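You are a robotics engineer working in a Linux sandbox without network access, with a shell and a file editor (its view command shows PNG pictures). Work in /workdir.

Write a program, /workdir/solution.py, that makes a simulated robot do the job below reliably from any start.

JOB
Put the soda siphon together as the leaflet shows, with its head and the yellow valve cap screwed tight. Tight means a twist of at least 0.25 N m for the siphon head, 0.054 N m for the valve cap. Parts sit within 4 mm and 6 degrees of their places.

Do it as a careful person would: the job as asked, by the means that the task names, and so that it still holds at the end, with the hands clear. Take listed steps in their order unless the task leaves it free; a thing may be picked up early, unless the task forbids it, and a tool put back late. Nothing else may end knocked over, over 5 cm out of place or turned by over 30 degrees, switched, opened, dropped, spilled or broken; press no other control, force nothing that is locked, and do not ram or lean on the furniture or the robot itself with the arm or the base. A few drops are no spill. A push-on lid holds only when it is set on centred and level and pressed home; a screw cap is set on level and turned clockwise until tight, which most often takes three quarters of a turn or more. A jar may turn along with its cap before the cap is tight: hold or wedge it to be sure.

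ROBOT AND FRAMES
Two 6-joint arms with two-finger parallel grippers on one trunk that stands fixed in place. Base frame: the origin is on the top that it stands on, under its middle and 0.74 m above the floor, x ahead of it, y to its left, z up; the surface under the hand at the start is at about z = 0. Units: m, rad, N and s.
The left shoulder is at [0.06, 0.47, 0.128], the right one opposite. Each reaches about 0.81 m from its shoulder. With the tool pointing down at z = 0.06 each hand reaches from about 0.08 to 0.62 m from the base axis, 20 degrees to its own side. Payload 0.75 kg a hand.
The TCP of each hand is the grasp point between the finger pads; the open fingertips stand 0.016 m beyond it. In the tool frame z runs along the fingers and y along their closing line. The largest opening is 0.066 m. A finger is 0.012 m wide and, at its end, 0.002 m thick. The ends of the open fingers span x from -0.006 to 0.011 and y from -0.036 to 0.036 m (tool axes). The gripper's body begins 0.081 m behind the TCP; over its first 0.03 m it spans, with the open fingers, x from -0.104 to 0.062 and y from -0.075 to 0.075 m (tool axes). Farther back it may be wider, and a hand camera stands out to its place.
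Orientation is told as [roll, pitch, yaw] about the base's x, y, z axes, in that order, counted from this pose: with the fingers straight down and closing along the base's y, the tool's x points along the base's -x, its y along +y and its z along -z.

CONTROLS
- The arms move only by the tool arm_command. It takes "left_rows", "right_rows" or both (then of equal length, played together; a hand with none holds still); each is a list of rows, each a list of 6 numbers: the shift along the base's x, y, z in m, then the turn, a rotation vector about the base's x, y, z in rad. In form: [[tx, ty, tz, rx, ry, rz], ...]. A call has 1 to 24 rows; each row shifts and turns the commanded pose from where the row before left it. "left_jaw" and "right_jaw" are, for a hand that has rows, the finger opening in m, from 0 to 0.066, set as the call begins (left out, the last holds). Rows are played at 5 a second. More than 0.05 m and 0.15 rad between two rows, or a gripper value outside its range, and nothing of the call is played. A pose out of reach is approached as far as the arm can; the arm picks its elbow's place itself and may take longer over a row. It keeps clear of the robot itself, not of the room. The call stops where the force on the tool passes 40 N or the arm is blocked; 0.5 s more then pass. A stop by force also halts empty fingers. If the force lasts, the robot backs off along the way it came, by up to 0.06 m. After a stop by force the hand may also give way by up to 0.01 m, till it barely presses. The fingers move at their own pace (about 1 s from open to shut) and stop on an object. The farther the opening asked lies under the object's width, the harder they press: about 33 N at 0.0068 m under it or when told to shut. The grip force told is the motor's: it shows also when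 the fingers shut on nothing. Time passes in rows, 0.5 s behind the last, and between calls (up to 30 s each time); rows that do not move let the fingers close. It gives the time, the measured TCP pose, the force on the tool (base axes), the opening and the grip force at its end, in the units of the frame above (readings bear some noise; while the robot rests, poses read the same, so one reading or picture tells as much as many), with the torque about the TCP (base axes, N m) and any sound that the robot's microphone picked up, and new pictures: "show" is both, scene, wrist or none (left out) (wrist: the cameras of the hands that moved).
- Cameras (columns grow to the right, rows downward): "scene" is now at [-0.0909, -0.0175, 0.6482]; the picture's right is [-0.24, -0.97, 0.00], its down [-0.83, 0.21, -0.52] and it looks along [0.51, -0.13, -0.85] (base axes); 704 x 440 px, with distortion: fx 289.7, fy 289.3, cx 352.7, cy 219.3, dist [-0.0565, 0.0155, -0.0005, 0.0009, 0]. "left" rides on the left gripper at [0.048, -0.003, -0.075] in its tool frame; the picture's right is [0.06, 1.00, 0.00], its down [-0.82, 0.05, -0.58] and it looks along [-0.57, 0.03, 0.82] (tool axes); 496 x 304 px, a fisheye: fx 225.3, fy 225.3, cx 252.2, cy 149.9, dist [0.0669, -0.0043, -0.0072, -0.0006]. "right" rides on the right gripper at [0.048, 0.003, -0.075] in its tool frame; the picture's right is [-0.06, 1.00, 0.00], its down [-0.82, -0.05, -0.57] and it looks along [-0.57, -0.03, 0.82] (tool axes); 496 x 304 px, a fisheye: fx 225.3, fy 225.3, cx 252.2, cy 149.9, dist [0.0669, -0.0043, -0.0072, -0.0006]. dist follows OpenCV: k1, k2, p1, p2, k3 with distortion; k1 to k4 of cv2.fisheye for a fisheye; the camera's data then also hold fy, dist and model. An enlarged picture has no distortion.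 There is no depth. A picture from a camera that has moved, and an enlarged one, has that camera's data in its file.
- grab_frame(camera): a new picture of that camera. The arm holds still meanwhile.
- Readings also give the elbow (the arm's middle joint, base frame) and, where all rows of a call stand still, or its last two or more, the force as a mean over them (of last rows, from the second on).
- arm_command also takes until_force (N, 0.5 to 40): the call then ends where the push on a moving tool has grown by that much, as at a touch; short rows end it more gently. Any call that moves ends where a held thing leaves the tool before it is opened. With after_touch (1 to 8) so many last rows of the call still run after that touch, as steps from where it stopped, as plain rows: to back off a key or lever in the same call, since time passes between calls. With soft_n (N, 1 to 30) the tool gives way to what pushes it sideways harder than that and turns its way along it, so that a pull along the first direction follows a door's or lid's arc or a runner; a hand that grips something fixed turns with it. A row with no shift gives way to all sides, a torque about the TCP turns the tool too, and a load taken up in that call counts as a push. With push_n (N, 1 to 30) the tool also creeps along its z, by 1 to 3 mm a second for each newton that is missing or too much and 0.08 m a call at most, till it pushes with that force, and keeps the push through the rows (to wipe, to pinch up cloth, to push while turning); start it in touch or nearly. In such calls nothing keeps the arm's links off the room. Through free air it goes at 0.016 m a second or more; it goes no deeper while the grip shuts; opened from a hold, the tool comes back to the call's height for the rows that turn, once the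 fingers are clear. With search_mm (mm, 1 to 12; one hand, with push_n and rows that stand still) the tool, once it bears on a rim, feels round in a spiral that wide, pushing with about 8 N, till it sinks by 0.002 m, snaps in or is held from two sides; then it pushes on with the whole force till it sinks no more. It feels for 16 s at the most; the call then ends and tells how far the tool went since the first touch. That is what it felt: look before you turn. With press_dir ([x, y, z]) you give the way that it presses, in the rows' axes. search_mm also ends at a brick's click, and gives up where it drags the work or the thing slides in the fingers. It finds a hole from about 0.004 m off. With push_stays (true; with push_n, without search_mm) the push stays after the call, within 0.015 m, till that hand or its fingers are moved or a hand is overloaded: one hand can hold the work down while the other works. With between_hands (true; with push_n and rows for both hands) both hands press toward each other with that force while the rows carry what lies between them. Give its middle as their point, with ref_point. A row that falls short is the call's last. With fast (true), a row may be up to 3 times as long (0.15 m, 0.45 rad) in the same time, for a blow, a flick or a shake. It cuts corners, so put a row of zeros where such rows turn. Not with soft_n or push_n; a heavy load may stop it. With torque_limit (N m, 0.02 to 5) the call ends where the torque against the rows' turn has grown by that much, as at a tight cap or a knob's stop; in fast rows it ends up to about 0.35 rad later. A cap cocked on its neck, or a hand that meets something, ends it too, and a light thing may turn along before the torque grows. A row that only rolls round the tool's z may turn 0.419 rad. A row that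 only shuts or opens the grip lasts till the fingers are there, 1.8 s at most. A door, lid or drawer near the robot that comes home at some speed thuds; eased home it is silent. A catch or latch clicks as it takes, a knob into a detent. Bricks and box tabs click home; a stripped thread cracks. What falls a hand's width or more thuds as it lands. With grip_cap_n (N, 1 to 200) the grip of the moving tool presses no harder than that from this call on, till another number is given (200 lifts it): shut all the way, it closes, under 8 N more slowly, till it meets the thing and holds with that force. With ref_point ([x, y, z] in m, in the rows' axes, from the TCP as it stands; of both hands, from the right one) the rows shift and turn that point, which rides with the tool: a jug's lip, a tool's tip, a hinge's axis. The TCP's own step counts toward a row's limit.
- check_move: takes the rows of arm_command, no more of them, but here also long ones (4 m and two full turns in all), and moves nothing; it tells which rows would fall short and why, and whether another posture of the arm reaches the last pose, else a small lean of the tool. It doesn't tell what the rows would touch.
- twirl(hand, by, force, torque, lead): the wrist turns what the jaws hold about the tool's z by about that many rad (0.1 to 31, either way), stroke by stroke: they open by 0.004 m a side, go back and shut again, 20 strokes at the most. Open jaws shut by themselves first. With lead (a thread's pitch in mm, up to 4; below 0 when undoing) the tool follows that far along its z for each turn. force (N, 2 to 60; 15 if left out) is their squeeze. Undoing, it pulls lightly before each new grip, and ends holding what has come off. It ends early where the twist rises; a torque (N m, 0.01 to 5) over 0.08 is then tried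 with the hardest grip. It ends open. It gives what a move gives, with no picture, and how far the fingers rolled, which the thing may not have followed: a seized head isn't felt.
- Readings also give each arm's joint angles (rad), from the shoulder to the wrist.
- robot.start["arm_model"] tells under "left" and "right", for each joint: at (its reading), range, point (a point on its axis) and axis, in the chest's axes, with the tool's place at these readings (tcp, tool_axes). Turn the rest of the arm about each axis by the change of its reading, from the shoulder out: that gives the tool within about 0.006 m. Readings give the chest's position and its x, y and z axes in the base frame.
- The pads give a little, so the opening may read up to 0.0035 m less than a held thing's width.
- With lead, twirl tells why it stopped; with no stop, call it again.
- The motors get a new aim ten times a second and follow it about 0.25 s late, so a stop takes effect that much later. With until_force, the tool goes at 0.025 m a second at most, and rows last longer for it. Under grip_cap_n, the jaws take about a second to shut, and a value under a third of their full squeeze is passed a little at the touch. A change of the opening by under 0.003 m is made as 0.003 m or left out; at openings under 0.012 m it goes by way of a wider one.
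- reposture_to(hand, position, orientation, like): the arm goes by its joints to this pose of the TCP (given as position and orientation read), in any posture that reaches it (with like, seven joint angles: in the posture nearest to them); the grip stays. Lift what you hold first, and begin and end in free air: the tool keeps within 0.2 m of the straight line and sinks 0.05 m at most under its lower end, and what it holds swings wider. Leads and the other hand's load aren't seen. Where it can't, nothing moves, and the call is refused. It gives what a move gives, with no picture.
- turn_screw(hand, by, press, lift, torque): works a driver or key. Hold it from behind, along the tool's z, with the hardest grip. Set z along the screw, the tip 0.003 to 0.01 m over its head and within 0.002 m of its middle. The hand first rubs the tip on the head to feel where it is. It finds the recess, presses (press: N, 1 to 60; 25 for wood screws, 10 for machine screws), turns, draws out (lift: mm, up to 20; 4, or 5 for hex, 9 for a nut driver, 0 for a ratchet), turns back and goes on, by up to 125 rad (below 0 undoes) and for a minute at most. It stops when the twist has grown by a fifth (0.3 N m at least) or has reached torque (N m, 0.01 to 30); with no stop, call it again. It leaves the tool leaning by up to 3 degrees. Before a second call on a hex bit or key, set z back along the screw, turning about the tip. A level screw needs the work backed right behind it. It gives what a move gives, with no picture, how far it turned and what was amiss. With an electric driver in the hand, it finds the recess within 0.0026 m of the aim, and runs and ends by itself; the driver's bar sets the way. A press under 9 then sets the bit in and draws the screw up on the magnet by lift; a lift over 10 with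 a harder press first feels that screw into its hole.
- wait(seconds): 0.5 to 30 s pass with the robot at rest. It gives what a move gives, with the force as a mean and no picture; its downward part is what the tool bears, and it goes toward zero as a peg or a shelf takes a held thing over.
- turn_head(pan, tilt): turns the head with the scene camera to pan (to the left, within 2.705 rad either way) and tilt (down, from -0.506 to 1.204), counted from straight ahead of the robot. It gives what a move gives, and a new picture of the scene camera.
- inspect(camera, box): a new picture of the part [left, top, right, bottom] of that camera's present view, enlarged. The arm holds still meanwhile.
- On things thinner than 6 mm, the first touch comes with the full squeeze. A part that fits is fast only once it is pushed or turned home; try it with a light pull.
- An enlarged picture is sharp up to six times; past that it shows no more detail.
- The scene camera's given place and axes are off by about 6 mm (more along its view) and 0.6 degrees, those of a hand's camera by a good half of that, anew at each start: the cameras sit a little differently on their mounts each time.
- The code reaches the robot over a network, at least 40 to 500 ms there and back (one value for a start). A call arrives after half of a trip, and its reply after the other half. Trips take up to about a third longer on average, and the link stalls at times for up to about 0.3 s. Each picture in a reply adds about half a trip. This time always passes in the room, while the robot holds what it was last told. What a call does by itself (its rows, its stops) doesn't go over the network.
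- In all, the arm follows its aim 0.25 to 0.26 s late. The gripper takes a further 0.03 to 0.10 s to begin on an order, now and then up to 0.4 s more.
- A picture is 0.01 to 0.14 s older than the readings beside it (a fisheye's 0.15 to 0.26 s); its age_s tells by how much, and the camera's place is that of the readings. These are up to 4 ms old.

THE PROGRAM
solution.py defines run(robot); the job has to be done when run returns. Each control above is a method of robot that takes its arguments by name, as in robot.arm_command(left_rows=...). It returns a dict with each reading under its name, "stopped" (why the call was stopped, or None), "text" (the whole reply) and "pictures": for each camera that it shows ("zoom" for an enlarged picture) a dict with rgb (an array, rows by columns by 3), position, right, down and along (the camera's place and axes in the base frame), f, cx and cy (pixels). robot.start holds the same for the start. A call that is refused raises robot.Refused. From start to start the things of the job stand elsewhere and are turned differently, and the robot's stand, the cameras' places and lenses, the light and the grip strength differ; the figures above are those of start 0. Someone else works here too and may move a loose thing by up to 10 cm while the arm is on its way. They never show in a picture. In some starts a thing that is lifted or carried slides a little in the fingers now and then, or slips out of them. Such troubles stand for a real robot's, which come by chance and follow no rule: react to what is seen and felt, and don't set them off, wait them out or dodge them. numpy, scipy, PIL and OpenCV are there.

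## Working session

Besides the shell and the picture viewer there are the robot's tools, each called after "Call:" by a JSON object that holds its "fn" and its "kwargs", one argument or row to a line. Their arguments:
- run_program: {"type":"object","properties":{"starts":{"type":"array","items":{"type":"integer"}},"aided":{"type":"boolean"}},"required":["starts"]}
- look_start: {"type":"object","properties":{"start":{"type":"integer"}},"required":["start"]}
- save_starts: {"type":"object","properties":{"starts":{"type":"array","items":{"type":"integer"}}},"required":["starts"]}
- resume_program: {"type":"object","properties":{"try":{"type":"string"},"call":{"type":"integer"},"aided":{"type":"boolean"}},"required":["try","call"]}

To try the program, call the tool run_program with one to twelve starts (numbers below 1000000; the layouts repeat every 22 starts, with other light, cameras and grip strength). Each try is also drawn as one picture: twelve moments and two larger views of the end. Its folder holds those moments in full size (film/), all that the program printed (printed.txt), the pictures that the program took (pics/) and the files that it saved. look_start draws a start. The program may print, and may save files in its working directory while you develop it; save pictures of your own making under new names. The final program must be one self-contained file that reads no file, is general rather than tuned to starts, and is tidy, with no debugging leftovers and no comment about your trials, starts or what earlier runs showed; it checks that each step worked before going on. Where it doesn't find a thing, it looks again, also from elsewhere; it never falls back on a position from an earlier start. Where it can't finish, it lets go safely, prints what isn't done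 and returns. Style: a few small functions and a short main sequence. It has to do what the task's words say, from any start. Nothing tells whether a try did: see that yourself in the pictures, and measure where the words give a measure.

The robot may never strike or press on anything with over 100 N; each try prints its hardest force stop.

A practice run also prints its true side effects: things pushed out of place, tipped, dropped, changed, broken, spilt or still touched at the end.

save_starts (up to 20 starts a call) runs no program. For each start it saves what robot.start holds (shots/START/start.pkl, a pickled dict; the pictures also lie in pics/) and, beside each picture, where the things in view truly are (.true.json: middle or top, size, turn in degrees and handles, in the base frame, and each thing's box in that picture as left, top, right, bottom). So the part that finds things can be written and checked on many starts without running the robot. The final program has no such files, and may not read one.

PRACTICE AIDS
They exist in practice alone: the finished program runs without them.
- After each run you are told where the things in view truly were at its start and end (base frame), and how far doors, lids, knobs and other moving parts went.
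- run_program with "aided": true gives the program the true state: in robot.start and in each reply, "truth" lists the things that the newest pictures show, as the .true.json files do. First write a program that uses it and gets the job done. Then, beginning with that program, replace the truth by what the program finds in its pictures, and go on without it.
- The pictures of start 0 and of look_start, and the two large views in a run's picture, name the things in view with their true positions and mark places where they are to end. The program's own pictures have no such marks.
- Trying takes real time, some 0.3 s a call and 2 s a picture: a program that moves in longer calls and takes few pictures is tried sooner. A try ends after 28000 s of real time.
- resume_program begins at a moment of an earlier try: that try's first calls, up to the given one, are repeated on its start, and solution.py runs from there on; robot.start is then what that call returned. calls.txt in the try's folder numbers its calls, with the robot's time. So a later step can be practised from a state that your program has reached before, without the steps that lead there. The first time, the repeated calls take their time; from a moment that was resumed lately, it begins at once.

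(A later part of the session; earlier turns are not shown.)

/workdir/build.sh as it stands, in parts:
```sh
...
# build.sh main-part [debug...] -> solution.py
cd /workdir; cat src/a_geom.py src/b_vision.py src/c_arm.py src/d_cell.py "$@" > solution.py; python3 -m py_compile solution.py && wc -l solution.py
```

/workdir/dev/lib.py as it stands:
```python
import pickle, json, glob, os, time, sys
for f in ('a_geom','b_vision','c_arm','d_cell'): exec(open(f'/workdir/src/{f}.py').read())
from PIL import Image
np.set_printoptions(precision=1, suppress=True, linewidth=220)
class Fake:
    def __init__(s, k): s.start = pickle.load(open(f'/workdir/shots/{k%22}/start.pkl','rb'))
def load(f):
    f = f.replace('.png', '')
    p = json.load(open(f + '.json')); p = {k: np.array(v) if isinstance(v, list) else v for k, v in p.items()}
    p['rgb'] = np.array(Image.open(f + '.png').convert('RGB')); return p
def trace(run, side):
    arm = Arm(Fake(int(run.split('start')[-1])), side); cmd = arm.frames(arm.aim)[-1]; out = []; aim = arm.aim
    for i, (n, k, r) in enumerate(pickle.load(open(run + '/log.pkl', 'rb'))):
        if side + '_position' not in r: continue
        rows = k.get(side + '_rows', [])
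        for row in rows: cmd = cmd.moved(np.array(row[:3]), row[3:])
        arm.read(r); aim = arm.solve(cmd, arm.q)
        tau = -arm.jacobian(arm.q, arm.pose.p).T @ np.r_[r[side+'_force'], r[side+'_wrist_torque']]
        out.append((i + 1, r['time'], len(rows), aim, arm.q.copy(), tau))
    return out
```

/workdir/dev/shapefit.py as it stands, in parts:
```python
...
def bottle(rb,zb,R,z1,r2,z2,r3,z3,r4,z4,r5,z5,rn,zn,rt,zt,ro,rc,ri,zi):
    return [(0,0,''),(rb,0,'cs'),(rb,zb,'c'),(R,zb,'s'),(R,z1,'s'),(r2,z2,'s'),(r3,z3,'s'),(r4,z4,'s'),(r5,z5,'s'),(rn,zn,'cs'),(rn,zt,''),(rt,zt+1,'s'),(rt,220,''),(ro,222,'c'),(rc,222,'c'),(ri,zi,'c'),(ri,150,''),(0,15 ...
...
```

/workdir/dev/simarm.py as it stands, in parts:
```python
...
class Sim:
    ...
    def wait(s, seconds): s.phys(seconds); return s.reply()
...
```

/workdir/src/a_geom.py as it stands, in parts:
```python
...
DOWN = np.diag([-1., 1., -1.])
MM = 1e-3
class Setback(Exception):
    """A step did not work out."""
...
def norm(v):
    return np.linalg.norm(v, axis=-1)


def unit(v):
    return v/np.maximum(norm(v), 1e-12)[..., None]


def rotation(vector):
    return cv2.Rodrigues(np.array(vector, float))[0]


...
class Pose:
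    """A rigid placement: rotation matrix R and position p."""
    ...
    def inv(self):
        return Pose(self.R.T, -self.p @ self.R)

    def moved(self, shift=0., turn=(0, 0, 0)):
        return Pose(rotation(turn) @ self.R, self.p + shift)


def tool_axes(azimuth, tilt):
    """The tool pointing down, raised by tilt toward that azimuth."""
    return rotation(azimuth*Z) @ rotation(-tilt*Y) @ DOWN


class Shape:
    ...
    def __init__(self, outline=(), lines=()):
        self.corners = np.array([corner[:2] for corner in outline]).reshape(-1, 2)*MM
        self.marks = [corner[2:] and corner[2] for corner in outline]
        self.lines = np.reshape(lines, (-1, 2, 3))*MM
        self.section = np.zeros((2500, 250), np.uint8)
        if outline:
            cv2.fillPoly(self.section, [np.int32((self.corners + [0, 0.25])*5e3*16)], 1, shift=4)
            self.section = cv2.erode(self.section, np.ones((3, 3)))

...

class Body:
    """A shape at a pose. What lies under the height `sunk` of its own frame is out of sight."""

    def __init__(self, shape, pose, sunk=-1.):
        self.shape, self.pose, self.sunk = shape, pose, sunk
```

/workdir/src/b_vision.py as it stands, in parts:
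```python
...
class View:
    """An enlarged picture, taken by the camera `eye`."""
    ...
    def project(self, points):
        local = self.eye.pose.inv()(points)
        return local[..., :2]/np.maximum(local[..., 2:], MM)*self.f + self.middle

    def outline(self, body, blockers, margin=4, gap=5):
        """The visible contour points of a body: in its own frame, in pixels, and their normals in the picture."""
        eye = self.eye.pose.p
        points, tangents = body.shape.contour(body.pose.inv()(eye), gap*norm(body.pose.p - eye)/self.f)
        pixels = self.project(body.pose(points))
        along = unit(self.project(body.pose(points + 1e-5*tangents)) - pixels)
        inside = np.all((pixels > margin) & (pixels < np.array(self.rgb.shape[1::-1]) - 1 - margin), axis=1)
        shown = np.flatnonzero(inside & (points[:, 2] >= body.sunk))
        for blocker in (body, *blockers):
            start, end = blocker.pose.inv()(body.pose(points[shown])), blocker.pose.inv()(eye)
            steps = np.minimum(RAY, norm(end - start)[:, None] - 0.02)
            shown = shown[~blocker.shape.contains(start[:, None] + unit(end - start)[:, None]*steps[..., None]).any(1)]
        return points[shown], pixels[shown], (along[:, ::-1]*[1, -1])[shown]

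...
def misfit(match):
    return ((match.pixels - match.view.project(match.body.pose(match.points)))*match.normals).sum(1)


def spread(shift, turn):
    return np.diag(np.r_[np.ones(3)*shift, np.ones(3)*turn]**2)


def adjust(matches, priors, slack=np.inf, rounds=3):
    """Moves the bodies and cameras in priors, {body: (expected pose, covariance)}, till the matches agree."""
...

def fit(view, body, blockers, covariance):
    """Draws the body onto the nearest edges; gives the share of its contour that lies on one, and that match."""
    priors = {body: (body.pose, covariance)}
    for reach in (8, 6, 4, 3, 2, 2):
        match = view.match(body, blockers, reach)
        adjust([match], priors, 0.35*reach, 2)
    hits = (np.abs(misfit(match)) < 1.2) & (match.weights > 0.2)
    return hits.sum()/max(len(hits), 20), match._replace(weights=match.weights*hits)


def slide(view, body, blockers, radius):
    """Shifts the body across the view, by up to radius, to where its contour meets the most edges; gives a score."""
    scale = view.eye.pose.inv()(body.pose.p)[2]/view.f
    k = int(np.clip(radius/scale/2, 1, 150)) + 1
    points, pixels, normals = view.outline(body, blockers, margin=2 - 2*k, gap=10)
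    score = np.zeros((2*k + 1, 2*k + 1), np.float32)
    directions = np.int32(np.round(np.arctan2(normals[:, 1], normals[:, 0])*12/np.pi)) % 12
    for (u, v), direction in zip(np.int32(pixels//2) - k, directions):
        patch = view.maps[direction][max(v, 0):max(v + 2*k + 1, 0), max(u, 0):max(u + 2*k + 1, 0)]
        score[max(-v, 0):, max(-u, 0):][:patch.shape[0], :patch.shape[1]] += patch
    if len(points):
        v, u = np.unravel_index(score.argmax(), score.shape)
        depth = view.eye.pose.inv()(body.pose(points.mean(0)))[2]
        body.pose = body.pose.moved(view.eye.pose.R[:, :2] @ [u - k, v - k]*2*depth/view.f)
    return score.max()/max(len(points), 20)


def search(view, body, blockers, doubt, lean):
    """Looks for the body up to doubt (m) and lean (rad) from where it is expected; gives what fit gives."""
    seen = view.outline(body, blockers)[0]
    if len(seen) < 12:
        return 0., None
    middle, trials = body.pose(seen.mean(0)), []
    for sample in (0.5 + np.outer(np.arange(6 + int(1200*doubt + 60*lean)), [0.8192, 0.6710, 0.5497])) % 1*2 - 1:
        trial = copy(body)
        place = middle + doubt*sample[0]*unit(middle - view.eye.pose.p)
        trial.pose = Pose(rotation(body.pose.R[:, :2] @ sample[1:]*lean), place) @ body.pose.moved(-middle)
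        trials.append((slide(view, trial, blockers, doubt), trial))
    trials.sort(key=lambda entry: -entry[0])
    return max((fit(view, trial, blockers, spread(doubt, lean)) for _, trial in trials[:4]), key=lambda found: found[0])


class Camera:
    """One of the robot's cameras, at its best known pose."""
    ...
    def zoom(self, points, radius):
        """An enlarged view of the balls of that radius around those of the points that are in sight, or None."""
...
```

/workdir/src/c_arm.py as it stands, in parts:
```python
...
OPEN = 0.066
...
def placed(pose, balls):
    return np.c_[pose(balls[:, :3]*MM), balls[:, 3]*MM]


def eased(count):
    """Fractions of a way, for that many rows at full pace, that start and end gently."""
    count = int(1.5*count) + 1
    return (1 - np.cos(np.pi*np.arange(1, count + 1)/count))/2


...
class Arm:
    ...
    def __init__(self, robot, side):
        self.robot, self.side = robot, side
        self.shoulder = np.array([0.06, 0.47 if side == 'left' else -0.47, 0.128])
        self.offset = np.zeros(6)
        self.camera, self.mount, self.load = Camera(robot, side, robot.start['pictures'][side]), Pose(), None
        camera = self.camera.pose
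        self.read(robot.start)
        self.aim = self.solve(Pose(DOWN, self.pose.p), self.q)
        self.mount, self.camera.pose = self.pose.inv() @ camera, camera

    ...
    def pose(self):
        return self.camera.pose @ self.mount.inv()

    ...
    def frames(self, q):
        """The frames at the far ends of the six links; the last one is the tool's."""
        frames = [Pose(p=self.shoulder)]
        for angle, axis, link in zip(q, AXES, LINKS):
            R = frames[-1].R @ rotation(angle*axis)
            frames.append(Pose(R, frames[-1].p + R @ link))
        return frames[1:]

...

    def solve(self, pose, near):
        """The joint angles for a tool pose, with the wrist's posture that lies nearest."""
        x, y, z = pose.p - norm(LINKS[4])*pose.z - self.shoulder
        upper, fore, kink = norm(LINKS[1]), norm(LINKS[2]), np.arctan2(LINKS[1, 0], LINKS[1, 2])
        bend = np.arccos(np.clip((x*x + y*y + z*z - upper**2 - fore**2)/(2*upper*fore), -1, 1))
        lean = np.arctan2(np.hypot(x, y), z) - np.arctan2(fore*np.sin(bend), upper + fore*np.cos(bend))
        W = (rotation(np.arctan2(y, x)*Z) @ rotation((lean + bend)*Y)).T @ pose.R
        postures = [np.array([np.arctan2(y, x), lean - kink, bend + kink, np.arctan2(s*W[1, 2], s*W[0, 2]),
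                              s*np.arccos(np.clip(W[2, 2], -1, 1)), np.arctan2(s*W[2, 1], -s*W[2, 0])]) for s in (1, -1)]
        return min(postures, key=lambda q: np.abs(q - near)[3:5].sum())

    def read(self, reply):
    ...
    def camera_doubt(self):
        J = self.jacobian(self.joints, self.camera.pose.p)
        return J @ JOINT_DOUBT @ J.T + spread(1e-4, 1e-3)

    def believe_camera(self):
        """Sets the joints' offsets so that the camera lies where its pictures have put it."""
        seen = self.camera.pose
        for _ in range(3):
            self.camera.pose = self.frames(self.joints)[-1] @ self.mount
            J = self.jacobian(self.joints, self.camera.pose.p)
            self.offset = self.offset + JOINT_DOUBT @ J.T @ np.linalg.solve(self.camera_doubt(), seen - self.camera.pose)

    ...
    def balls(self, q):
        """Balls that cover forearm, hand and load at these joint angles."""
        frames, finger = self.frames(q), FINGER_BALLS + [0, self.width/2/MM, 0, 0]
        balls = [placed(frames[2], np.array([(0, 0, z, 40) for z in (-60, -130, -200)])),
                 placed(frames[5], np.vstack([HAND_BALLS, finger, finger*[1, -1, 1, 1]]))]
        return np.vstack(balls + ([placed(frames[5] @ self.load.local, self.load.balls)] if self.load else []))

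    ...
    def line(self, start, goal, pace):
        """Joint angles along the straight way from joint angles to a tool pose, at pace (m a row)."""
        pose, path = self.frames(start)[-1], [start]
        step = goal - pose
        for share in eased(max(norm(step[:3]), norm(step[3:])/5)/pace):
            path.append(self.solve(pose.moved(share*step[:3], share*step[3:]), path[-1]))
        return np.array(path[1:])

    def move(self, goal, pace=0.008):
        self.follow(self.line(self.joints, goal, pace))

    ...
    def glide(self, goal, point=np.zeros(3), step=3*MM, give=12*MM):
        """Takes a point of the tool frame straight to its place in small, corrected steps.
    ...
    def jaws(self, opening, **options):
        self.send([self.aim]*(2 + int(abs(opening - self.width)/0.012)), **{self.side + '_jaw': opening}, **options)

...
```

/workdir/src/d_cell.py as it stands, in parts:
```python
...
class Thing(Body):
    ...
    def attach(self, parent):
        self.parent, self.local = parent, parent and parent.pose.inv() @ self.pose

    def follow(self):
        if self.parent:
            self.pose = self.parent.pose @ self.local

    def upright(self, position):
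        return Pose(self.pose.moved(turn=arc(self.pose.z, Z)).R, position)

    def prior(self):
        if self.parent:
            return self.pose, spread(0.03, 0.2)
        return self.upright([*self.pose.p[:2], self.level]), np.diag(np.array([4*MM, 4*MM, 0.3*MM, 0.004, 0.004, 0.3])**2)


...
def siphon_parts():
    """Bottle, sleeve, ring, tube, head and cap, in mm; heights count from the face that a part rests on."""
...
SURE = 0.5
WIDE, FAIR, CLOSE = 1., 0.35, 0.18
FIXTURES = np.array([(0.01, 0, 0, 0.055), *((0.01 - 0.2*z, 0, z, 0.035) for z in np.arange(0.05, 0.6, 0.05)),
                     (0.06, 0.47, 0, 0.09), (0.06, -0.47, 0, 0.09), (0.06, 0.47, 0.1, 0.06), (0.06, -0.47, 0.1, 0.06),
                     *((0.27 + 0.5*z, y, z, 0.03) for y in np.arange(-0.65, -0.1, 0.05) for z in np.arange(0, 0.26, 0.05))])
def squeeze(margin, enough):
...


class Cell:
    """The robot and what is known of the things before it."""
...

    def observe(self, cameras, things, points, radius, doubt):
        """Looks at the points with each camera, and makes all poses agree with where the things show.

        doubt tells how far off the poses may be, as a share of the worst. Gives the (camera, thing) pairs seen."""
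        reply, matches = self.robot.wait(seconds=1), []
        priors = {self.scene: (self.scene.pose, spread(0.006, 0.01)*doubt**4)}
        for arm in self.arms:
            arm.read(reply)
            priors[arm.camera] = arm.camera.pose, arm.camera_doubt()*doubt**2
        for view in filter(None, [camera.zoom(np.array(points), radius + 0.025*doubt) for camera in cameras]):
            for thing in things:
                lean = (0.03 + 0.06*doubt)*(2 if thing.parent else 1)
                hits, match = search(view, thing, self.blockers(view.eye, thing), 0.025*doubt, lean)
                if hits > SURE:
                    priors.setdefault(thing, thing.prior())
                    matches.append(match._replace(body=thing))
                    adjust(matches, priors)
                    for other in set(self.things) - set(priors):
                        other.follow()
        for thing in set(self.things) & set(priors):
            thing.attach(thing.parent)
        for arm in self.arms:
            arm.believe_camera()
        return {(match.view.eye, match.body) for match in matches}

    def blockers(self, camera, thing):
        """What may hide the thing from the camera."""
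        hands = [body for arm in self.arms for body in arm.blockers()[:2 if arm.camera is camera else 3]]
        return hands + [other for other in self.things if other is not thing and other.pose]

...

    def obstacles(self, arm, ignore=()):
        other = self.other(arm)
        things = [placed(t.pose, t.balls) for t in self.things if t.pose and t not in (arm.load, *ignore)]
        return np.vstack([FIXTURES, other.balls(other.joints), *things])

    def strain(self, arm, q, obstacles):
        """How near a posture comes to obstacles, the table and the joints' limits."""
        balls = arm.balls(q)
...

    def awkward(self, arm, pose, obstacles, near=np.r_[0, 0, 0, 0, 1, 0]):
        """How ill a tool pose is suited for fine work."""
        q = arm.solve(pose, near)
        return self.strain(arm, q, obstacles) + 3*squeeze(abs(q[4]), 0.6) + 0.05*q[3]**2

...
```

View /workdir/v/m.png

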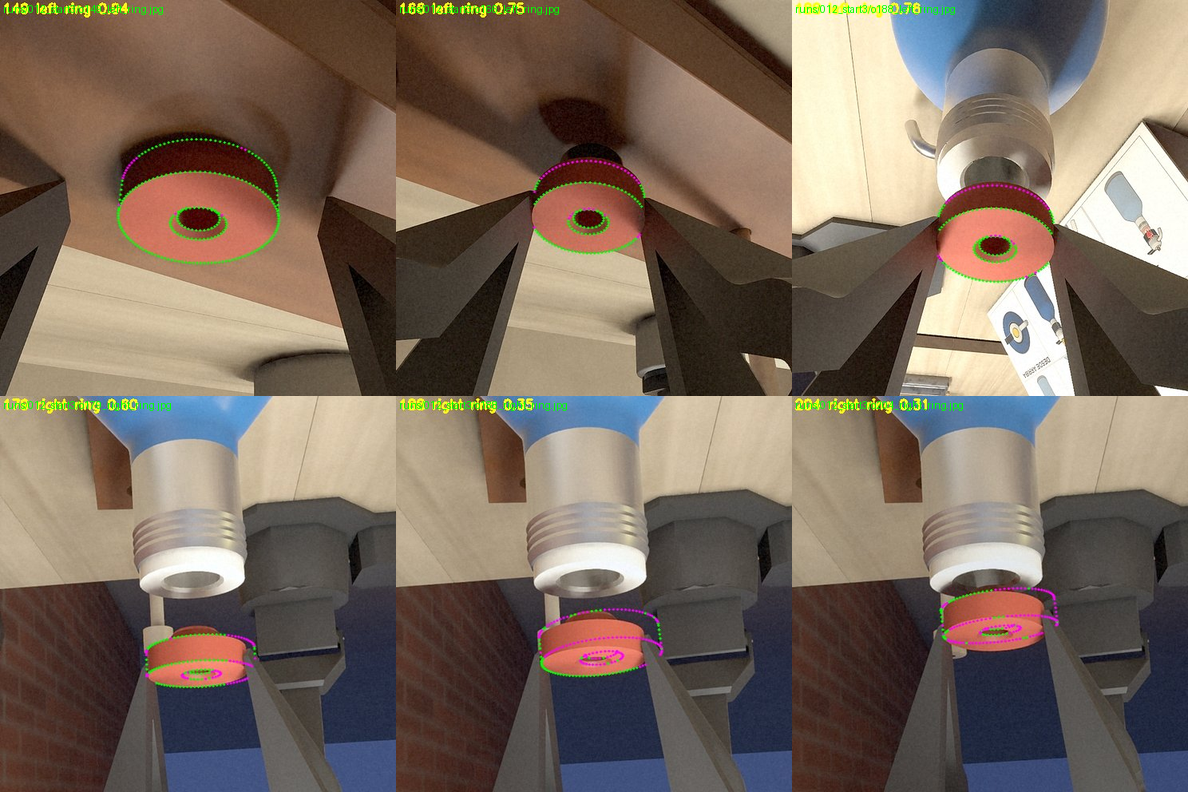

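```bash
cd /workdir; R=runs/012_start3; sed -n 160,182p $R/calls.txt | cut -c1-150; ls $R/pics | grep png | tr '\n' ' '; cat $R/pics/030_zoom.json | head -c 700; cat dev/simarm.py | head -60
```

```text
160 276.5 s arm_command
161 277.4 s arm_command
162 278.3 s arm_command
163 279.1 s arm_command
164 280.0 s arm_command
165 281.7 s wait
166 281.9 s inspect
167 288.0 s arm_command
168 293.4 s arm_command
169 298.9 s arm_command
170 304.2 s arm_command
171 305.9 s wait
172 306.1 s inspect
173 306.4 s inspect
174 306.7 s inspect
175 314.2 s arm_command
176 315.8 s wait
177 316.0 s inspect
178 316.2 s inspect
179 316.5 s inspect
180 322.1 s arm_command
181 323.0 s arm_command
182 323.8 s arm_command
000_left.png 000_right.png 000_scene.png 001_scene.png 011_zoom.png 014_zoom.png 022_zoom.png 025_zoom.png 026_zoom.png 027_zoom.png 028_scene.png 030_zoom.png 038_zoom.png 040_zoom.png 050_zoom.png 054_zoom.png 068_zoom.png 085_zoom.png 095_zoom.png 096_zoom.png 097_zoom.png 101_zoom.png 102_zoom.png 103_zoom.png 109_zoom.png 110_zoom.png 111_zoom.png 122_zoom.png 123_zoom.png 124_zoom.png 137_zoom.png 138_zoom.png 139_zoom.png 144_zoom.png 145_zoom.png 147_zoom.png 156_zoom.png 159_zoom.png 180_zoom.png 198_zoom.png 205_zoom.png 206_zoom.png 207_zoom.png 211_zoom.png 212_zoom.png 213_zoom.png 220_zoom.png 221_zoom.png 222_zoom.png 237_zoom.png 238_zoom.png 239_zoom.png 244_zoom.png 245_zoom.png 247_zoom.png 254_zoom.png 257_zoom.png 268_zoom.png 288_zoom.png 294_zoom.png 295_zoom.png 300_zoom.png 301_zoom.png 317_zoom.png 318_zoom.png 336_zoom.png 337_zoom.png 373_zoom.png 375_zoom.png 390_zoom.png 391_zoom.png {"position": [-0.098, 0.0001, 0.6397], "right": [0.0004, -1.0, 0.0], "down": [-0.9126, -0.0004, -0.4088], "along": [0.4088, 0.0002, -0.9126], "f": 1230.2, "cx": 218.0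, "cy": 302.1, "age_s": 0.112}exec(open('/workdir/dev/lib.py').read())
class Sim:
    """Rough model of one arm for tuning the tracker."""
    def __init__(s, side, seed):
        s.start = Fake(3).start; s.side = side; s.k = Arm(s, side); s.rng = np.random.default_rng(seed)
        s.cmd = s.k.frames(s.k.aim)[-1]; s.q = s.k.q.copy(); s.n = np.zeros(3); s.aim = s.k.aim.copy(); s.calls = 0
        s.f = np.exp(s.rng.normal(size=6)*0.2); s.b = s.rng.normal(size=6)*[1, 3, 3, 1, 2, 1]*1e-3
    def phys(s, T):
        st = max(0, s.q[1] + .4); slack = np.array([3, 9 + 14*st, 7.5, 4, 4, 2.5])*1e-3*s.f; sag = np.array([0, -6 - 30*st, 0, 0, 0, 0])*1e-3 + s.b
        for _ in range(int(round(T/.025))):
            e = np.round(s.aim/1.534e-3)*1.534e-3 - sag - s.q; c = np.clip(e, -slack, slack)
            s.q = s.q + .025*((e - c)/[.13, .075, .08, .17, .18, .04] + c/[8, 20, 4, 4, 4, 1])
    def arm_command(s, **k):
        s.calls += 1; s.phys(0.2)
        for row in k[s.side + '_rows']:
            for _ in range(2):
                s.cmd = s.cmd.moved(np.array(row[:3])/2, np.array(row[3:])/2)
                s.n = s.n*0.85 + s.rng.normal(size=3)*0.32e-3*(1 + norm(row[:3])/0.03)
                s.aim = s.k.solve(s.cmd.moved(s.n), s.aim); s.phys(0.1)
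        s.phys(0.25); return s.reply()
    def wait(s, seconds): s.phys(seconds); return s.reply()
    def reply(s):
        p = s.k.frames(s.q)[-1]; r = dict(s.start); d = s.side
        r[d+'_position'] = (p.p + s.rng.normal(size=3)*7e-5).round(4); r[d+'_orientation'] = Rotation.from_matrix(p.R @ DOWN).as_euler('xyz').round(3)
        r[d+'_joint angles'] = np.insert((s.q/1.745e-3).round()*1.745e-3*([-1,1,1,-1,1,-1] if d == 'left' else 1), 2, 0); return r
def trial(cls, n=12):
    out = []
    for name, side, g in (('L', 'left', Pose(tool_axes(-1.4, 0.7), [0.15, -0.06, 0.29])), ('R', 'right', Pose(DOWN, [0.15, -0.05, 0.30])), ('Lp', 'left', Pose(tool_axes(-0.5, 0.6), [0.18, 0.2, 0.08]))):
        side_e, end_e, calls, hold = [], [], [], []
        for seed in range(n):
            sim = Sim(side, seed); arm = cls(sim, side); rng = np.random.default_rng(seed)
            arm.follow(np.linspace(arm.q, arm.solve(g.moved(.05*Z if name != 'R' else -.05*Y), np.r_[0,0,0,0,1,0]), 30)); arm.move(g)
            for rep in range(2):
                c = sim.calls; g2 = g.moved(rng.normal(size=3)*.002); arm.glide(g2); p = arm.pose.p; arm.read(sim.wait(3)); hold.append(arm.pose.p - p); end_e.append(arm.pose.p - g2.p); calls.append(sim.calls - c)
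            tr = []; old = arm.read; arm.read = lambda r: (old(r), tr.append(arm.pose.p - g2.p))
            ok = arm.glide(g2.moved(-0.025*Z)); side_e += [t[:2] for t in tr if -0.02 < t[2] < -0.006]
        s = norm(np.array(side_e))*1e3
        out.append(f"{name}: side rms {np.sqrt((s**2).mean()):.2f} >1.8 {np.mean(s>1.8):.2f} end {np.sqrt((np.array(end_e)**2).mean(0))*1e3} hold {np.sqrt((np.array(hold)**2).mean(0))*1e3} calls {np.mean(calls):.1f}")
    return ' | '.join(out)
```

```bash
cd /workdir; cat > dev/ringfit.py <<'E'
exec(open('/workdir/dev/lib.py').read())
R='runs/012_start3/pics/'
ring=siphon_parts()[2]
class Sq:
    def __init__(s, base, M): s.b, s.M = base, M
    def contour(s, eye, gap):
        p,t=s.b.contour(np.linalg.solve(s.M,eye),gap); return p@s.M.T, t@s.M.T
    def contains(s,p): return s.b.contains(p@np.linalg.inv(s.M).T)
for n in ('211','220'):
    pic=load(R+n+'_zoom'); cam=Camera(None,'left',pic); v=View(pic,cam)
    c=cam.pose; ray=unit(c.R@np.r_[(np.array([pic['rgb'].shape[1]*.515,pic['rgb'].shape[0]*.585])-v.middle)/v.f,1])
    y=unit(np.cross(Z,c.z)); x=np.cross(y,Z)
    for sy in (0.90,0.92,0.94,0.96,1):
        row=[]
        for sx in (0.94,0.97,1,1.03,1.06):
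            b=Body(Sq(ring.shape,np.diag([sx,sy,1])),Pose(np.c_[x,y,Z],c.p+0.1*ray))
            h,m=search(v,b,[],0.015,0.05)
            row.append(f"{h:.2f} {np.sqrt(np.mean(np.minimum(misfit(m)**2,2))):.2f} d{norm(m.body.pose.p-c.p)*1e3:.0f}")
        print(n,sy,' | '.join(row))
E
python3 dev/ringfit.py
```

```text
211 0.9 0.90 0.59 d108 | 0.90 0.50 d108 | 0.91 0.48 d109 | 0.92 0.57 d109 | 0.84 0.69 d109
211 0.92 0.78 0.75 d110 | 0.89 0.63 d110 | 0.91 0.51 d110 | 0.91 0.46 d111 | 0.92 0.53 d111
211 0.94 0.72 0.81 d113 | 0.75 0.77 d112 | 0.81 0.69 d112 | 0.91 0.57 d112 | 0.92 0.49 d113
211 0.96 0.73 0.83 d115 | 0.74 0.80 d115 | 0.75 0.77 d115 | 0.78 0.73 d115 | 0.85 0.65 d115
211 1 0.68 0.92 d118 | 0.71 0.86 d120 | 0.72 0.82 d120 | 0.73 0.80 d120 | 0.76 0.77 d119
220 0.9 0.90 0.59 d108 | 0.91 0.48 d108 | 0.91 0.50 d108 | 0.92 0.58 d109 | 0.83 0.74 d109
220 0.92 0.78 0.74 d110 | 0.84 0.65 d110 | 0.91 0.50 d110 | 0.92 0.46 d110 | 0.92 0.53 d111
220 0.94 0.73 0.80 d112 | 0.76 0.75 d112 | 0.82 0.67 d112 | 0.91 0.56 d112 | 0.92 0.48 d112
220 0.96 0.72 0.82 d115 | 0.74 0.80 d115 | 0.75 0.76 d115 | 0.78 0.72 d115 | 0.84 0.64 d115
220 1 0.70 0.87 d119 | 0.72 0.83 d119 | 0.73 0.82 d119 | 0.73 0.78 d119 | 0.75 0.76 d119
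```

```bash
cd /workdir; python3 - <<'E'
import re
def sub(f, a, b):
    s=open(f).read(); assert s.count(a)==1, (f,a,s.count(a)); open(f,'w').write(s.replace(a,b))
sub('src/a_geom.py','''class Body:
    """A shape at a pose. What lies under the height `sunk` of its own frame is out of sight."""

    def __init__(self, shape, pose, sunk=-1.):
        self.shape, self.pose, self.sunk = shape, pose, sunk
''','''class Joined:
    """A shape with another one fixed to it at a pose."""

    def __init__(self, base, extra, pose):
        self.base, self.extra, self.pose = base, extra, pose

    def contains(self, points):
        return self.base.contains(points) | self.extra.contains(self.pose.inv()(points))

    def contour(self, eye, gap):
        own, added = self.base.contour(eye, gap), self.extra.contour(self.pose.inv()(eye), gap)
        return np.vstack([own[0], self.pose(added[0])]), np.vstack([own[1], added[1] @ self.pose.R.T])


class Body:
    """A shape at a pose. What lies under the height `sunk` of its frame is out of sight; `squash` deforms it."""

    def __init__(self, shape, pose, sunk=-1.):
        self.shape, self.pose, self.sunk, self.squash = shape, pose, sunk, np.eye(3)
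''')
sub('src/b_vision.py','''        points, tangents = body.shape.contour(body.pose.inv()(eye), gap*norm(body.pose.p - eye)/self.f)
        pixels = self.project(body.pose(points))
        along = unit(self.project(body.pose(points + 1e-5*tangents)) - pixels)
''','''        points, tangents = body.shape.contour(body.pose.inv()(eye), gap*self.scale(body))
        pixels = self.project(body.pose(points @ body.squash))
        along = unit(self.project(body.pose((points + 1e-5*tangents) @ body.squash)) - pixels)
''')
sub('src/b_vision.py','''        return points[shown], pixels[shown],''','''        return points[shown] @ body.squash, pixels[shown],''')
sub('src/b_vision.py','''    def outline(self,''','''    def scale(self, body):
        """The size of a pixel where the body's axis passes the middle of the picture."""
        ray = self.eye.pose.R @ unit(np.r_[np.array(self.rgb.shape[1::-1])/2 - self.middle, self.f])
        axis = body.pose(np.outer(np.linspace(0, body.shape.height, 9), Z)) - self.eye.pose.p
        return max(axis[np.argmax(unit(axis) @ ray)] @ self.eye.pose.z, 0.03)/self.f

    def outline(self,''')
sub('src/b_vision.py','''    scale = view.eye.pose.inv()(body.pose.p)[2]/view.f
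    k = int(np.clip(radius/scale/2, 1, 150)) + 1''','''    k = int(np.clip(radius/view.scale(body)/2, 1, 150)) + 1''')
sub('src/b_vision.py','hits.sum()/max(len(hits), 20)','hits.sum()/max(len(hits), 50)')
sub('src/a_geom.py','''        self.lines = np.reshape(lines, (-1, 2, 3))*MM
''','''        self.lines, self.height = np.reshape(lines, (-1, 2, 3))*MM, self.corners[:, 1].max(initial=0)
''')
sub('src/a_geom.py','''        self.base, self.extra, self.pose = base, extra, pose
''','''        self.base, self.extra, self.pose, self.height = base, extra, pose, pose.p[2] + extra.height
''')
sub('src/c_arm.py','''    def solve(self, pose, near):
        """The joint angles for a tool pose, with the wrist's posture that lies nearest."""''','''    def solve(self, pose):
        """The joint angles for a tool pose; for one out of reach, those of the stretched arm."""''')
sub('src/c_arm.py','''        postures = [np.array([np.arctan2(y, x), lean - kink, bend + kink, np.arctan2(s*W[1, 2], s*W[0, 2]),
                              s*np.arccos(np.clip(W[2, 2], -1, 1)), np.arctan2(s*W[2, 1], -s*W[2, 0])]) for s in (1, -1)]
        return min(postures, key=lambda q: np.abs(q - near)[3:5].sum())
''','''        return np.array([np.arctan2(y, x), lean - kink, bend + kink, np.arctan2(W[1, 2], W[0, 2]),
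                         np.arccos(np.clip(W[2, 2], -1, 1)), np.arctan2(W[2, 1], -W[2, 0])])
''')
sub('src/c_arm.py','self.solve(Pose(DOWN, self.pose.p), self.q)','self.solve(Pose(DOWN, self.pose.p))')
sub('src/c_arm.py','''            path.append(self.solve(pose.moved(share*step[:3], share*step[3:]), path[-1]))
        return np.array(path[1:])''','''            path.append(self.solve(pose.moved(share*step[:3], share*step[3:])))
        return np.unwrap(path, axis=0)[1:]''')
E
python3 - <<'E'
import json,glob,numpy as np
for k in range(22):
    f=glob.glob(f'/workdir/shots/{k}/pics/*scene.true.json')[0]; T=json.load(open(f)); T=T if isinstance(T,list) else T.get('things',T)
    if k==0: print(str(T)[:600])
    D={t['name']:t for t in T}
    c=lambda n: np.array(D[n]['centre'][:2]) if n in D else np.array([np.nan]*2)
    b=c('siphon bottle'); print(k, 'rR %.3f'%np.hypot(*(b-[.06,-.47])), 'b',b,'head',c('siphon head'),'d %.3f'%np.hypot(*(b-c('siphon head'))),'cap',c('valve cap'),'tube',c('riser tube'),'sl',c('neck sleeve'))
E
```

```text
[{'name': 'siphon bottle', 'centre': [0.185, -0.083, 0.111], 'size': [0.093, 0.093, 0.222], 'yaw': -69.0, 'tilt': 0, 'foot_top_z': [0.0, 0.222], 'box': [331, 198, 377, 275]}, {'name': 'neck sleeve', 'centre': [0.155, 0.218, 0.034], 'size': [0.035, 0.035, 0.055], 'yaw': -103.0, 'tilt': 0, 'foot_top_z': [0.006, 0.061], 'box': [211, 284, 230, 302]}, {'name': 'sealing ring', 'centre': [0.139, 0.149, 0.035], 'size': [0.035, 0.035, 0.014], 'yaw': -103.0, 'tilt': 0, 'foot_top_z': [0.028, 0.042], 'box': [246, 286, 264, 303]}, {'name': 'riser tube', 'centre': [0.123, 0.081, 0.108], 'size': [0.018, 0.01
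0 rR 0.407 b [ 0.185 -0.083] head [ 0.176 -0.263] d 0.180 cap [ 0.053 -0.272] tube [0.123 0.081] sl [0.155 0.218]
1 rR 0.427 b [ 0.185 -0.062] head [ 0.033 -0.127] d 0.165 cap [ 0.144 -0.235] tube [0.231 0.069] sl [0.275 0.202]
2 rR 0.432 b [ 0.155 -0.049] head [ 0.152 -0.272] d 0.223 cap [ 0.121 -0.339] tube [0.178 0.138] sl [0.254 0.256]
3 rR 0.428 b [ 0.163 -0.055] head [ 0.164 -0.209] d 0.154 cap [ 0.19  -0.327] tube [0.192 0.116] sl [0.212 0.254]
4 rR 0.441 b [ 0.141 -0.037] head [ 0.123 -0.144] d 0.109 cap [ 0.017 -0.304] tube [0.203 0.127] sl [0.162 0.261]
5 rR 0.400 b [ 0.198 -0.095] head [ 0.027 -0.153] d 0.181 cap [ 0.185 -0.261] tube [0.126 0.102] sl [0.135 0.242]
6 rR 0.432 b [ 0.178 -0.054] head [ 0.147 -0.192] d 0.141 cap [ 0.051 -0.318] tube [0.216 0.138] sl [0.145 0.258]
7 rR 0.450 b [ 0.121 -0.024] head [ 0.076 -0.207] d 0.188 cap [ 0.086 -0.272] tube [0.004 0.107] sl [0.026 0.245]
8 rR 0.405 b [ 0.122 -0.07 ] head [ 0.031 -0.217] d 0.173 cap [-0.013 -0.309] tube [0.128 0.066] sl [0.183 0.194]
9 rR 0.377 b [ 0.165 -0.108] head [ 0.138 -0.254] d 0.148 cap [ 0.073 -0.32 ] tube [0.218 0.025] sl [0.248 0.162]
10 rR 0.380 b [ 0.137 -0.098] head [ 0.021 -0.239] d 0.183 cap [ 0.199 -0.371] tube [0.162 0.035] sl [0.142 0.174]
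11 rR 0.424 b [ 0.194 -0.068] head [ 0.132 -0.255] d 0.197 cap [ 0.015 -0.207] tube [0.079 0.095] sl [0.075 0.234]
12 rR 0.432 b [ 0.15  -0.047] head [ 0.08 -0.24] d 0.205 cap [-0.03  -0.291] tube [0.157 0.143] sl [0.087 0.264]
13 rR 0.491 b [ 0.204 -0.001] head [ 0.185 -0.209] d 0.209 cap [ 0.119 -0.331] tube [0.074 0.139] sl [0.159 0.25 ]
14 rR 0.394 b [ 0.118 -0.08 ] head [ 0.102 -0.209] d 0.130 cap [ 0.126 -0.345] tube [0.143 0.134] sl [0.213 0.255]
15 rR 0.427 b [ 0.151 -0.053] head [ 0.101 -0.192] d 0.148 cap [ 0.074 -0.293] tube [0.077 0.088] sl [0.088 0.228]
16 rR 0.420 b [ 0.132 -0.056] head [ 0.101 -0.232] d 0.179 cap [ 0.167 -0.288] tube [0.083 0.105] sl [0.045 0.24 ]
17 rR 0.405 b [ 0.175 -0.082] head [ 0.122 -0.254] d 0.180 cap [ 0.002 -0.32 ] tube [0.105 0.082] sl [0.18 0.2 ]
18 rR 0.425 b [ 0.172 -0.06 ] head [ 0.078 -0.185] d 0.156 cap [ 0.155 -0.383] tube [0.256 0.116] sl [0.241 0.256]
19 rR 0.417 b [ 0.164 -0.066] head [ 0.194 -0.217] d 0.154 cap [ 0.105 -0.276] tube [0.242 0.107] sl [0.205 0.242]
20 rR 0.371 b [ 0.173 -0.117] head [ 0.152 -0.244] d 0.129 cap [ 0.007 -0.28 ] tube [0.253 0.146] sl [0.176 0.264]
21 rR 0.478 b [0.134 0.002] head [ 0.088 -0.197] d 0.204 cap [ 0.011 -0.287] tube [0.143 0.138] sl [0.076 0.261]
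```

```bash
cd /workdir; python3 - <<'E'
s=open('src/d_cell.py').read()
def sub(a,b):
    global s
    assert s.count(a)==1,(a,s.count(a)); s=s.replace(a,b)
sub('''    def prior(self):
        if self.parent:
            return self.pose, spread(0.03, 0.2)
''','''    def prior(self, doubt):
        if self.parent or self.level is None:
            return self.pose, spread(0.03*doubt, 0.3*doubt)
''')
sub('''    def upright(''','''    def join(self, part):
        """Makes a part that sits on this thing a piece of it."""
        part.attach(self)
        self.shape = Joined(self.shape, part.shape, part.local)
        self.balls = np.vstack([self.balls, placed(part.local, part.balls)/MM])

    def upright(''')
i=s.index('    def observe('); j=s.index('    def blockers(self, camera')
s=s[:i]+'''    def observe(self, cameras, things, points, radius, doubt):
        """Looks at the points with each camera, and makes all poses agree with where the things show.

        doubt tells how far off the poses may be, as a share of the worst. Gives the things that were seen."""
        reply, matches = self.robot.wait(seconds=0.5), []
        priors = {self.scene: (self.scene.pose, spread(0.006, 0.01)*doubt**4)}
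        for arm in self.arms:
            arm.read(reply)
            priors[arm.camera] = arm.camera.pose, arm.camera_doubt()*doubt**2
        for view in filter(None, [camera.zoom(np.array(points), radius + 0.025*doubt) for camera in cameras]):
            for thing in things:
                lean = (0.03 + 0.06*doubt)*(2 if thing.parent else 1)
                hits, match = search(view, thing, self.blockers(view.eye, thing), 0.025*doubt, lean)
                if hits > SURE:
                    priors.setdefault(thing, thing.prior(doubt))
                    matches = merge(matches, match._replace(body=thing), priors)
                    for other in set(self.things) - set(priors):
                        other.follow()
        for thing in things:
            thing.attach(thing.parent)
        for arm in self.arms:
            arm.believe_camera()
        return [match.body for match in matches]

'''+s[j:]
i=s.index('    def awkward(')
s=s[:i]+'''    def awkward(self, arm, pose, obstacles):
        """How ill a tool pose is suited for fine work."""
        q = arm.solve(pose)
        beyond = norm(arm.frames(q)[-1].p - pose.p)
        return self.strain(arm, q, obstacles) + 3*squeeze(q[4], 0.6) + 0.05*q[3]**2 + 500*beyond

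    def travel(self, arm, goal, ignore=()):
        """Goes up, over and down to a pose, at the height that keeps best clear of everything."""
        end, obstacles, routes = arm.solve(goal), self.obstacles(arm, ignore), []
        for height in (0., 0.14, 0.2, 0.26, 0.29, 0.32, 0.36, 0.4, 0.46):
            up = arm.line(arm.joints, arm.pose.moved(max(height - arm.pose.p[2], 0)*Z), 0.03)
            down = arm.line(end, goal.moved(max(height - goal.p[2], 0)*Z), 0.03)
            swing = down[-1] - up[-1]
            over = up[-1] + np.outer(eased(np.abs(swing) @ [12, 12, 8, 6, 6, 4]), swing)
            route = np.vstack([up, over, down[-2::-1], end])
            routes.append((sum(self.strain(arm, q, obstacles) + 0.02 for q in route), route))
        arm.follow(min(routes, key=lambda route: route[0])[1])
        if norm(arm.pose.p - goal.p) > 0.02:
            raise Setback(f'the {arm.side} arm does not reach its place')

    def park(self, arm):
        self.travel(arm, Pose(tool_axes(0, -0.1), [0.27, 0.45, 0.27] if arm is self.left else [0.22, -0.45, 0.33]))


'''
open('src/d_cell.py','w').write(s)
s=open('src/b_vision.py').read()
sub('''def fit(view''','''def merge(matches, match, priors):
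    """Adds a match and adjusts the poses to it, unless it is at odds with the matches so far."""
    poses, joint = {body: body.pose for body in priors}, [*matches, match]
    adjust(joint, priors)
    if all(np.average(misfit(m)**2, weights=m.weights) < 1 + (0.3*MM/m.view.scale(m.body))**2 for m in joint):
        return joint
    for body, pose in poses.items():
        body.pose = pose
    return matches


def fit(view''')
sub('''    return max((fit(view, trial, blockers, spread(doubt, lean)) for _, trial in trials[:4]), key=lambda found: found[0])
''','''    fits = [fit(view, trial, blockers, spread(doubt, lean)) for _, trial in trials[:4]]
    return max(fits, key=lambda found: found[0] - 0.05*norm(found[1].body.pose(seen.mean(0)) - middle)/doubt)
''')
open('src/b_vision.py','w').write(s)
E
cat > src/e_job.py <<'E'
# ---------------------------------------------------------------- the steps of the job

# Where the pads (a point of the tool frame) take a part (a height on its axis), how wide it is there, how hard they
# may press, and the tilts of the tool that suit; then the height of the part's seat on the part below it, and how
# far over that seat the two first meet.
Handling = namedtuple('Handling', 'pad height width force tilts seat entry')
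HANDLING = {
    'bottle': Handling((0, 0, 0.006), 0.195, 0.037, 200, (-1.57, -1.65, -1.5), 0., 0.),
    'neck sleeve': Handling((0.002, 0, 0.009), 0.0025, 0.035, 200, (0.6, 0.5, 0.7, 0.8, 0.9), 0.222, 0.05),
    'sealing ring': Handling((0.0035, 0, 0.012), 0.006, 0.034, 8, (0.5, 0.6, 0.7, 0.8), 0.005, 0.006),
    'riser tube': Handling((0.002, 0, 0.009), 0.007, 0.018, 200, (0.9, 0.8, 0.7, 1.0, 1.1, 1.2, 1.3), 0.008, 0.1905),
    'siphon head': Handling((0, 0, 0.012), 0.014, 0.0496, 200, (0.,), 0.209, 0.04),
    'valve cap': Handling((0, 0, 0.012), 0.008, 0.02, 15, (0.,), 0.061, 0.01)}
SPINS = np.radians(np.arange(0, 360, 10))


def grip_pose(part, spin, tilt):
    """The tool's pose in the part's frame."""
    how, axes = HANDLING[part.name], tool_axes(spin, tilt)
    return Pose(axes, how.height*Z - axes @ how.pad)


def backed(pose, distance):
    return pose.moved(distance*(0.2*Z - pose.z))


def seat_of(cell, part, below):
    """Where a part's foot belongs."""
    return cell.bottle.pose((below.local or Pose())(HANDLING[part.name].seat*Z))


def placing(cell, arm, part, below, grip, obstacles):
    """The best way round to hold a part over its seat: its cost, and the part's pose on the seat."""
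    seats = [Pose(rotation(spin*Z), seat_of(cell, part, below)) for spin in SPINS]
    lifts = 0.01, HANDLING[part.name].entry + 0.015
    costs = [sum(cell.awkward(arm, seat.moved(lift*Z) @ grip, obstacles) for lift in lifts) for seat in seats]
    return min(costs), seats[np.argmin(costs)]


def choose_grip(cell, arms, part, below):
    """The arm and the grip that suit best both for taking a part and for setting it on its seat."""
    options = []
    for arm, (rank, tilt) in product(arms, enumerate(HANDLING[part.name].tilts)):
        obstacles = cell.obstacles(arm, [part], len(arms) == 1)
        later = placing(cell, arm, part, below, grip_pose(part, 0, tilt), obstacles)[0] if below else 0
        for spin in SPINS[np.abs(np.sin(SPINS)) < 0.4] if part.name == 'siphon head' else SPINS:
            grip = grip_pose(part, spin, tilt)
            pose = part.pose @ grip
            cost = sum(cell.awkward(arm, p, obstacles) for p in (pose, backed(pose, 0.06), pose.moved(0.03*Z)))
            options.append((cost + later + 0.1*rank, arm, grip))
    return min(options, key=lambda option: option[0])[1:]


def grasp(cell, arm, part, grip):
    """Closes in on a part under the hand's camera and takes hold of it."""
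    how = HANDLING[part.name]
    arm.jaws(min(OPEN, how.width + 0.026))
    cell.travel(arm, backed(part.pose @ grip, 0.06))
    for back, doubt in ((0.025, WIDE), (0., FAIR), (0., CLOSE)):
        if not cell.observe([arm.camera], [part], part.pose([how.height*Z]), 0.035, doubt):
            raise Setback(f'the {part.name} is not where it was seen')
        (arm.move if back else arm.glide)(backed(part.pose @ grip, back))
    arm.jaws(0., grip_cap_n=how.force)
    if abs(arm.width + 0.0015 - how.width) > 0.005:
        raise Setback(f'the fingers missed the {part.name}')


def pick(cell, arm, part, grip):
    grasp(cell, arm, part, grip)
    part.attach(arm)
    if part.name == 'sealing ring':
        part.squash = np.eye(3) - (1 - (arm.width + 0.0004)/0.035)*np.outer(part.local.R[1], part.local.R[1])
    depth = max(0, part.sunk - part.shape.corners[:, 1].min())
    arm.load, part.sunk = part, -1.
    arm.glide(arm.pose.moved((depth + 0.008)*Z), step=5*MM)
    cell.observe([arm.camera], [part], part.pose([HANDLING[part.name].height*Z]), 0.04, FAIR)


def line_up(cell, arm, part, below, lift, doubt):
    """Looks from all sides; gives the tool's pose, and the point to steer, for the part at lift over its seat."""
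    how, cameras = HANDLING[part.name], [arm.camera, cell.other(arm).camera, cell.scene]
    mouth = seat_of(cell, part, below) + max(how.entry + part.shape.corners[:, 1].min(), 0)*Z
    cell.observe(cameras, [cell.bottle, part], [mouth - 0.015*Z, mouth + 0.025*Z], 0.035, doubt)
    goal = part.upright(seat_of(cell, part, below) + lift*Z) @ part.local.inv()
    return goal, part.local(-min(how.entry, lift)*Z)


def watch(cell, arm, hand):
    """Sets an arm's camera to look at the bottle's neck from the side, clear of the other hand at that pose."""
    other = cell.other(arm)
    obstacles = np.vstack([cell.obstacles(arm), other.balls(other.solve(hand))])
    poses = [Pose(tool_axes(spin, 0.7), cell.bottle.pose.p + 0.28*Z - 0.12*rotation(spin*Z) @ X) for spin in SPINS]
    cell.travel(arm, min(poses, key=lambda pose: cell.awkward(arm, pose, obstacles) + 0.3*abs(pose.z @ hand.z - 0.5)))
    cell.observe([arm.camera], [cell.bottle], cell.bottle.pose([0.2*Z]), 0.05, WIDE)


def stack(cell, part, below):
    how = HANDLING[part.name]
    arm, grip = choose_grip(cell, cell.arms, part, below)
    cell.park(cell.other(arm))
    pick(cell, arm, part, grip)
    grip = part.local.inv()
    seat = placing(cell, arm, part, below, grip, cell.obstacles(arm, [part], False))[1]
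    watch(cell, cell.other(arm), seat @ grip)
    cell.travel(arm, seat.moved((how.entry + 0.03)*Z) @ grip)
    arm.move(line_up(cell, arm, part, below, how.entry + 0.015, WIDE)[0])
    arm.glide(*line_up(cell, arm, part, below, how.entry + 0.008, FAIR))
    for lift in [*np.arange(how.entry - 0.012, 0.02, -0.055), 0.007 if how.entry > 0.01 else 0.002]:
        arm.glide(*line_up(cell, arm, part, below, lift, CLOSE), step=(3 if how.entry - lift < 0.02 else 6)*MM)
    line_up(cell, arm, part, below, lift, CLOSE)
    arm.jaws(how.width + 0.016)
    arm.load, part.squash = None, np.eye(3)
    part.pose = part.upright(seat_of(cell, part, below))
    part.attach(cell.bottle)
    arm.move(backed(arm.pose, 0.04))
    cell.observe([cell.other(arm).camera, arm.camera], [cell.bottle, part], part.pose([-0.01*Z]), 0.04, FAIR)
    cell.bottle.join(part)
    cell.things.remove(part)


E
python3 - <<'E'
s=open('/workdir/src/d_cell.py').read()
a='''    def obstacles(self, arm, ignore=()):
        other = self.other(arm)
        things = [placed(t.pose, t.balls) for t in self.things if t.pose and t not in (arm.load, *ignore)]
        return np.vstack([FIXTURES, other.balls(other.joints), *things])
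'''
b='''    def obstacles(self, arm, ignore=(), with_other=True):
        other = self.other(arm)
        things = [placed(t.pose, t.balls) for t in self.things if t.pose and t not in (arm.load, *ignore)]
        return np.vstack([FIXTURES, *things, *[other.balls(other.joints)]*with_other])
'''
assert a in s; open('/workdir/src/d_cell.py','w').write(s.replace(a,b))
E
cat > dev/plan.py <<'E'
exec(open('/workdir/dev/lib.py').read()); exec(open('/workdir/src/e_job.py').read())
np.set_printoptions(precision=2)
def mk(k):
    f=Fake(k); f.turn_head=lambda **a: f.start
    c=Cell(f); T={t['name']:t for t in json.load(open(glob.glob(f'/workdir/shots/{k}/pics/*scene.true.json')[0]))}
    for t in c.things:
        e=T[{'bottle':'siphon bottle'}.get(t.name,t.name)]; t.pose=Pose(rotation(np.radians(e['yaw']+90)*Z),[*e['centre'][:2],t.level])
    for a in c.arms: a.q=a.solve(Pose(tool_axes(0,-.1),[0.27,0.45,0.27] if a is c.left else [0.22,-0.45,0.33]))
    return c
if __name__=='__main__':
  for k in map(int,sys.argv[1:]):
    c=mk(k); b,s,r,t,h,cap=c.things
    for part,below,arms in ((s,b,c.arms),(r,s,c.arms),(t,r,c.arms),(b,None,[c.left]),(h,b,[c.right]),(cap,h,[c.right])):
        arm,g=choose_grip(c,arms,part,below); ob=c.obstacles(arm,[part],False); p=part.pose@g
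        o=f"{k} {part.name[-6:]:6} {arm.side[0]} tilt {np.arccos(-g.z[2]):.1f} c {c.awkward(arm,p,ob):.1f} q{arm.solve(p)[2:]}"
        if below:
            cost,seat=placing(c,arm,part,below,g,ob); o+=f" place {cost:.1f} top{arm.solve(seat.moved((HANDLING[part.name].entry+.015)*Z)@g)[2:]} end{arm.solve(seat@g)[2:]}"
            part.pose=seat; b.join(part); c.things.remove(part)
        if part in (t,b) or '-v' in os.environ.get('V',''): print(o)
E
time python3 dev/plan.py $(seq 0 21)
```

```text
Traceback (most recent call last):
  File "/workdir/dev/plan.py", line 12, in <module>
    c=mk(k); b,s,r,t,h,cap=c.things
  File "/workdir/dev/plan.py", line 5, in mk
    c=Cell(f); T={t['name']:t for t in json.load(open(glob.glob(f'/workdir/shots/{k}/pics/*scene.true.json')[0]))}
                  ~^^^^^^^^
TypeError: string indices must be integers, not 'str'

real	0m0.369s
user	0m0.455s
sys	0m0.045s
```

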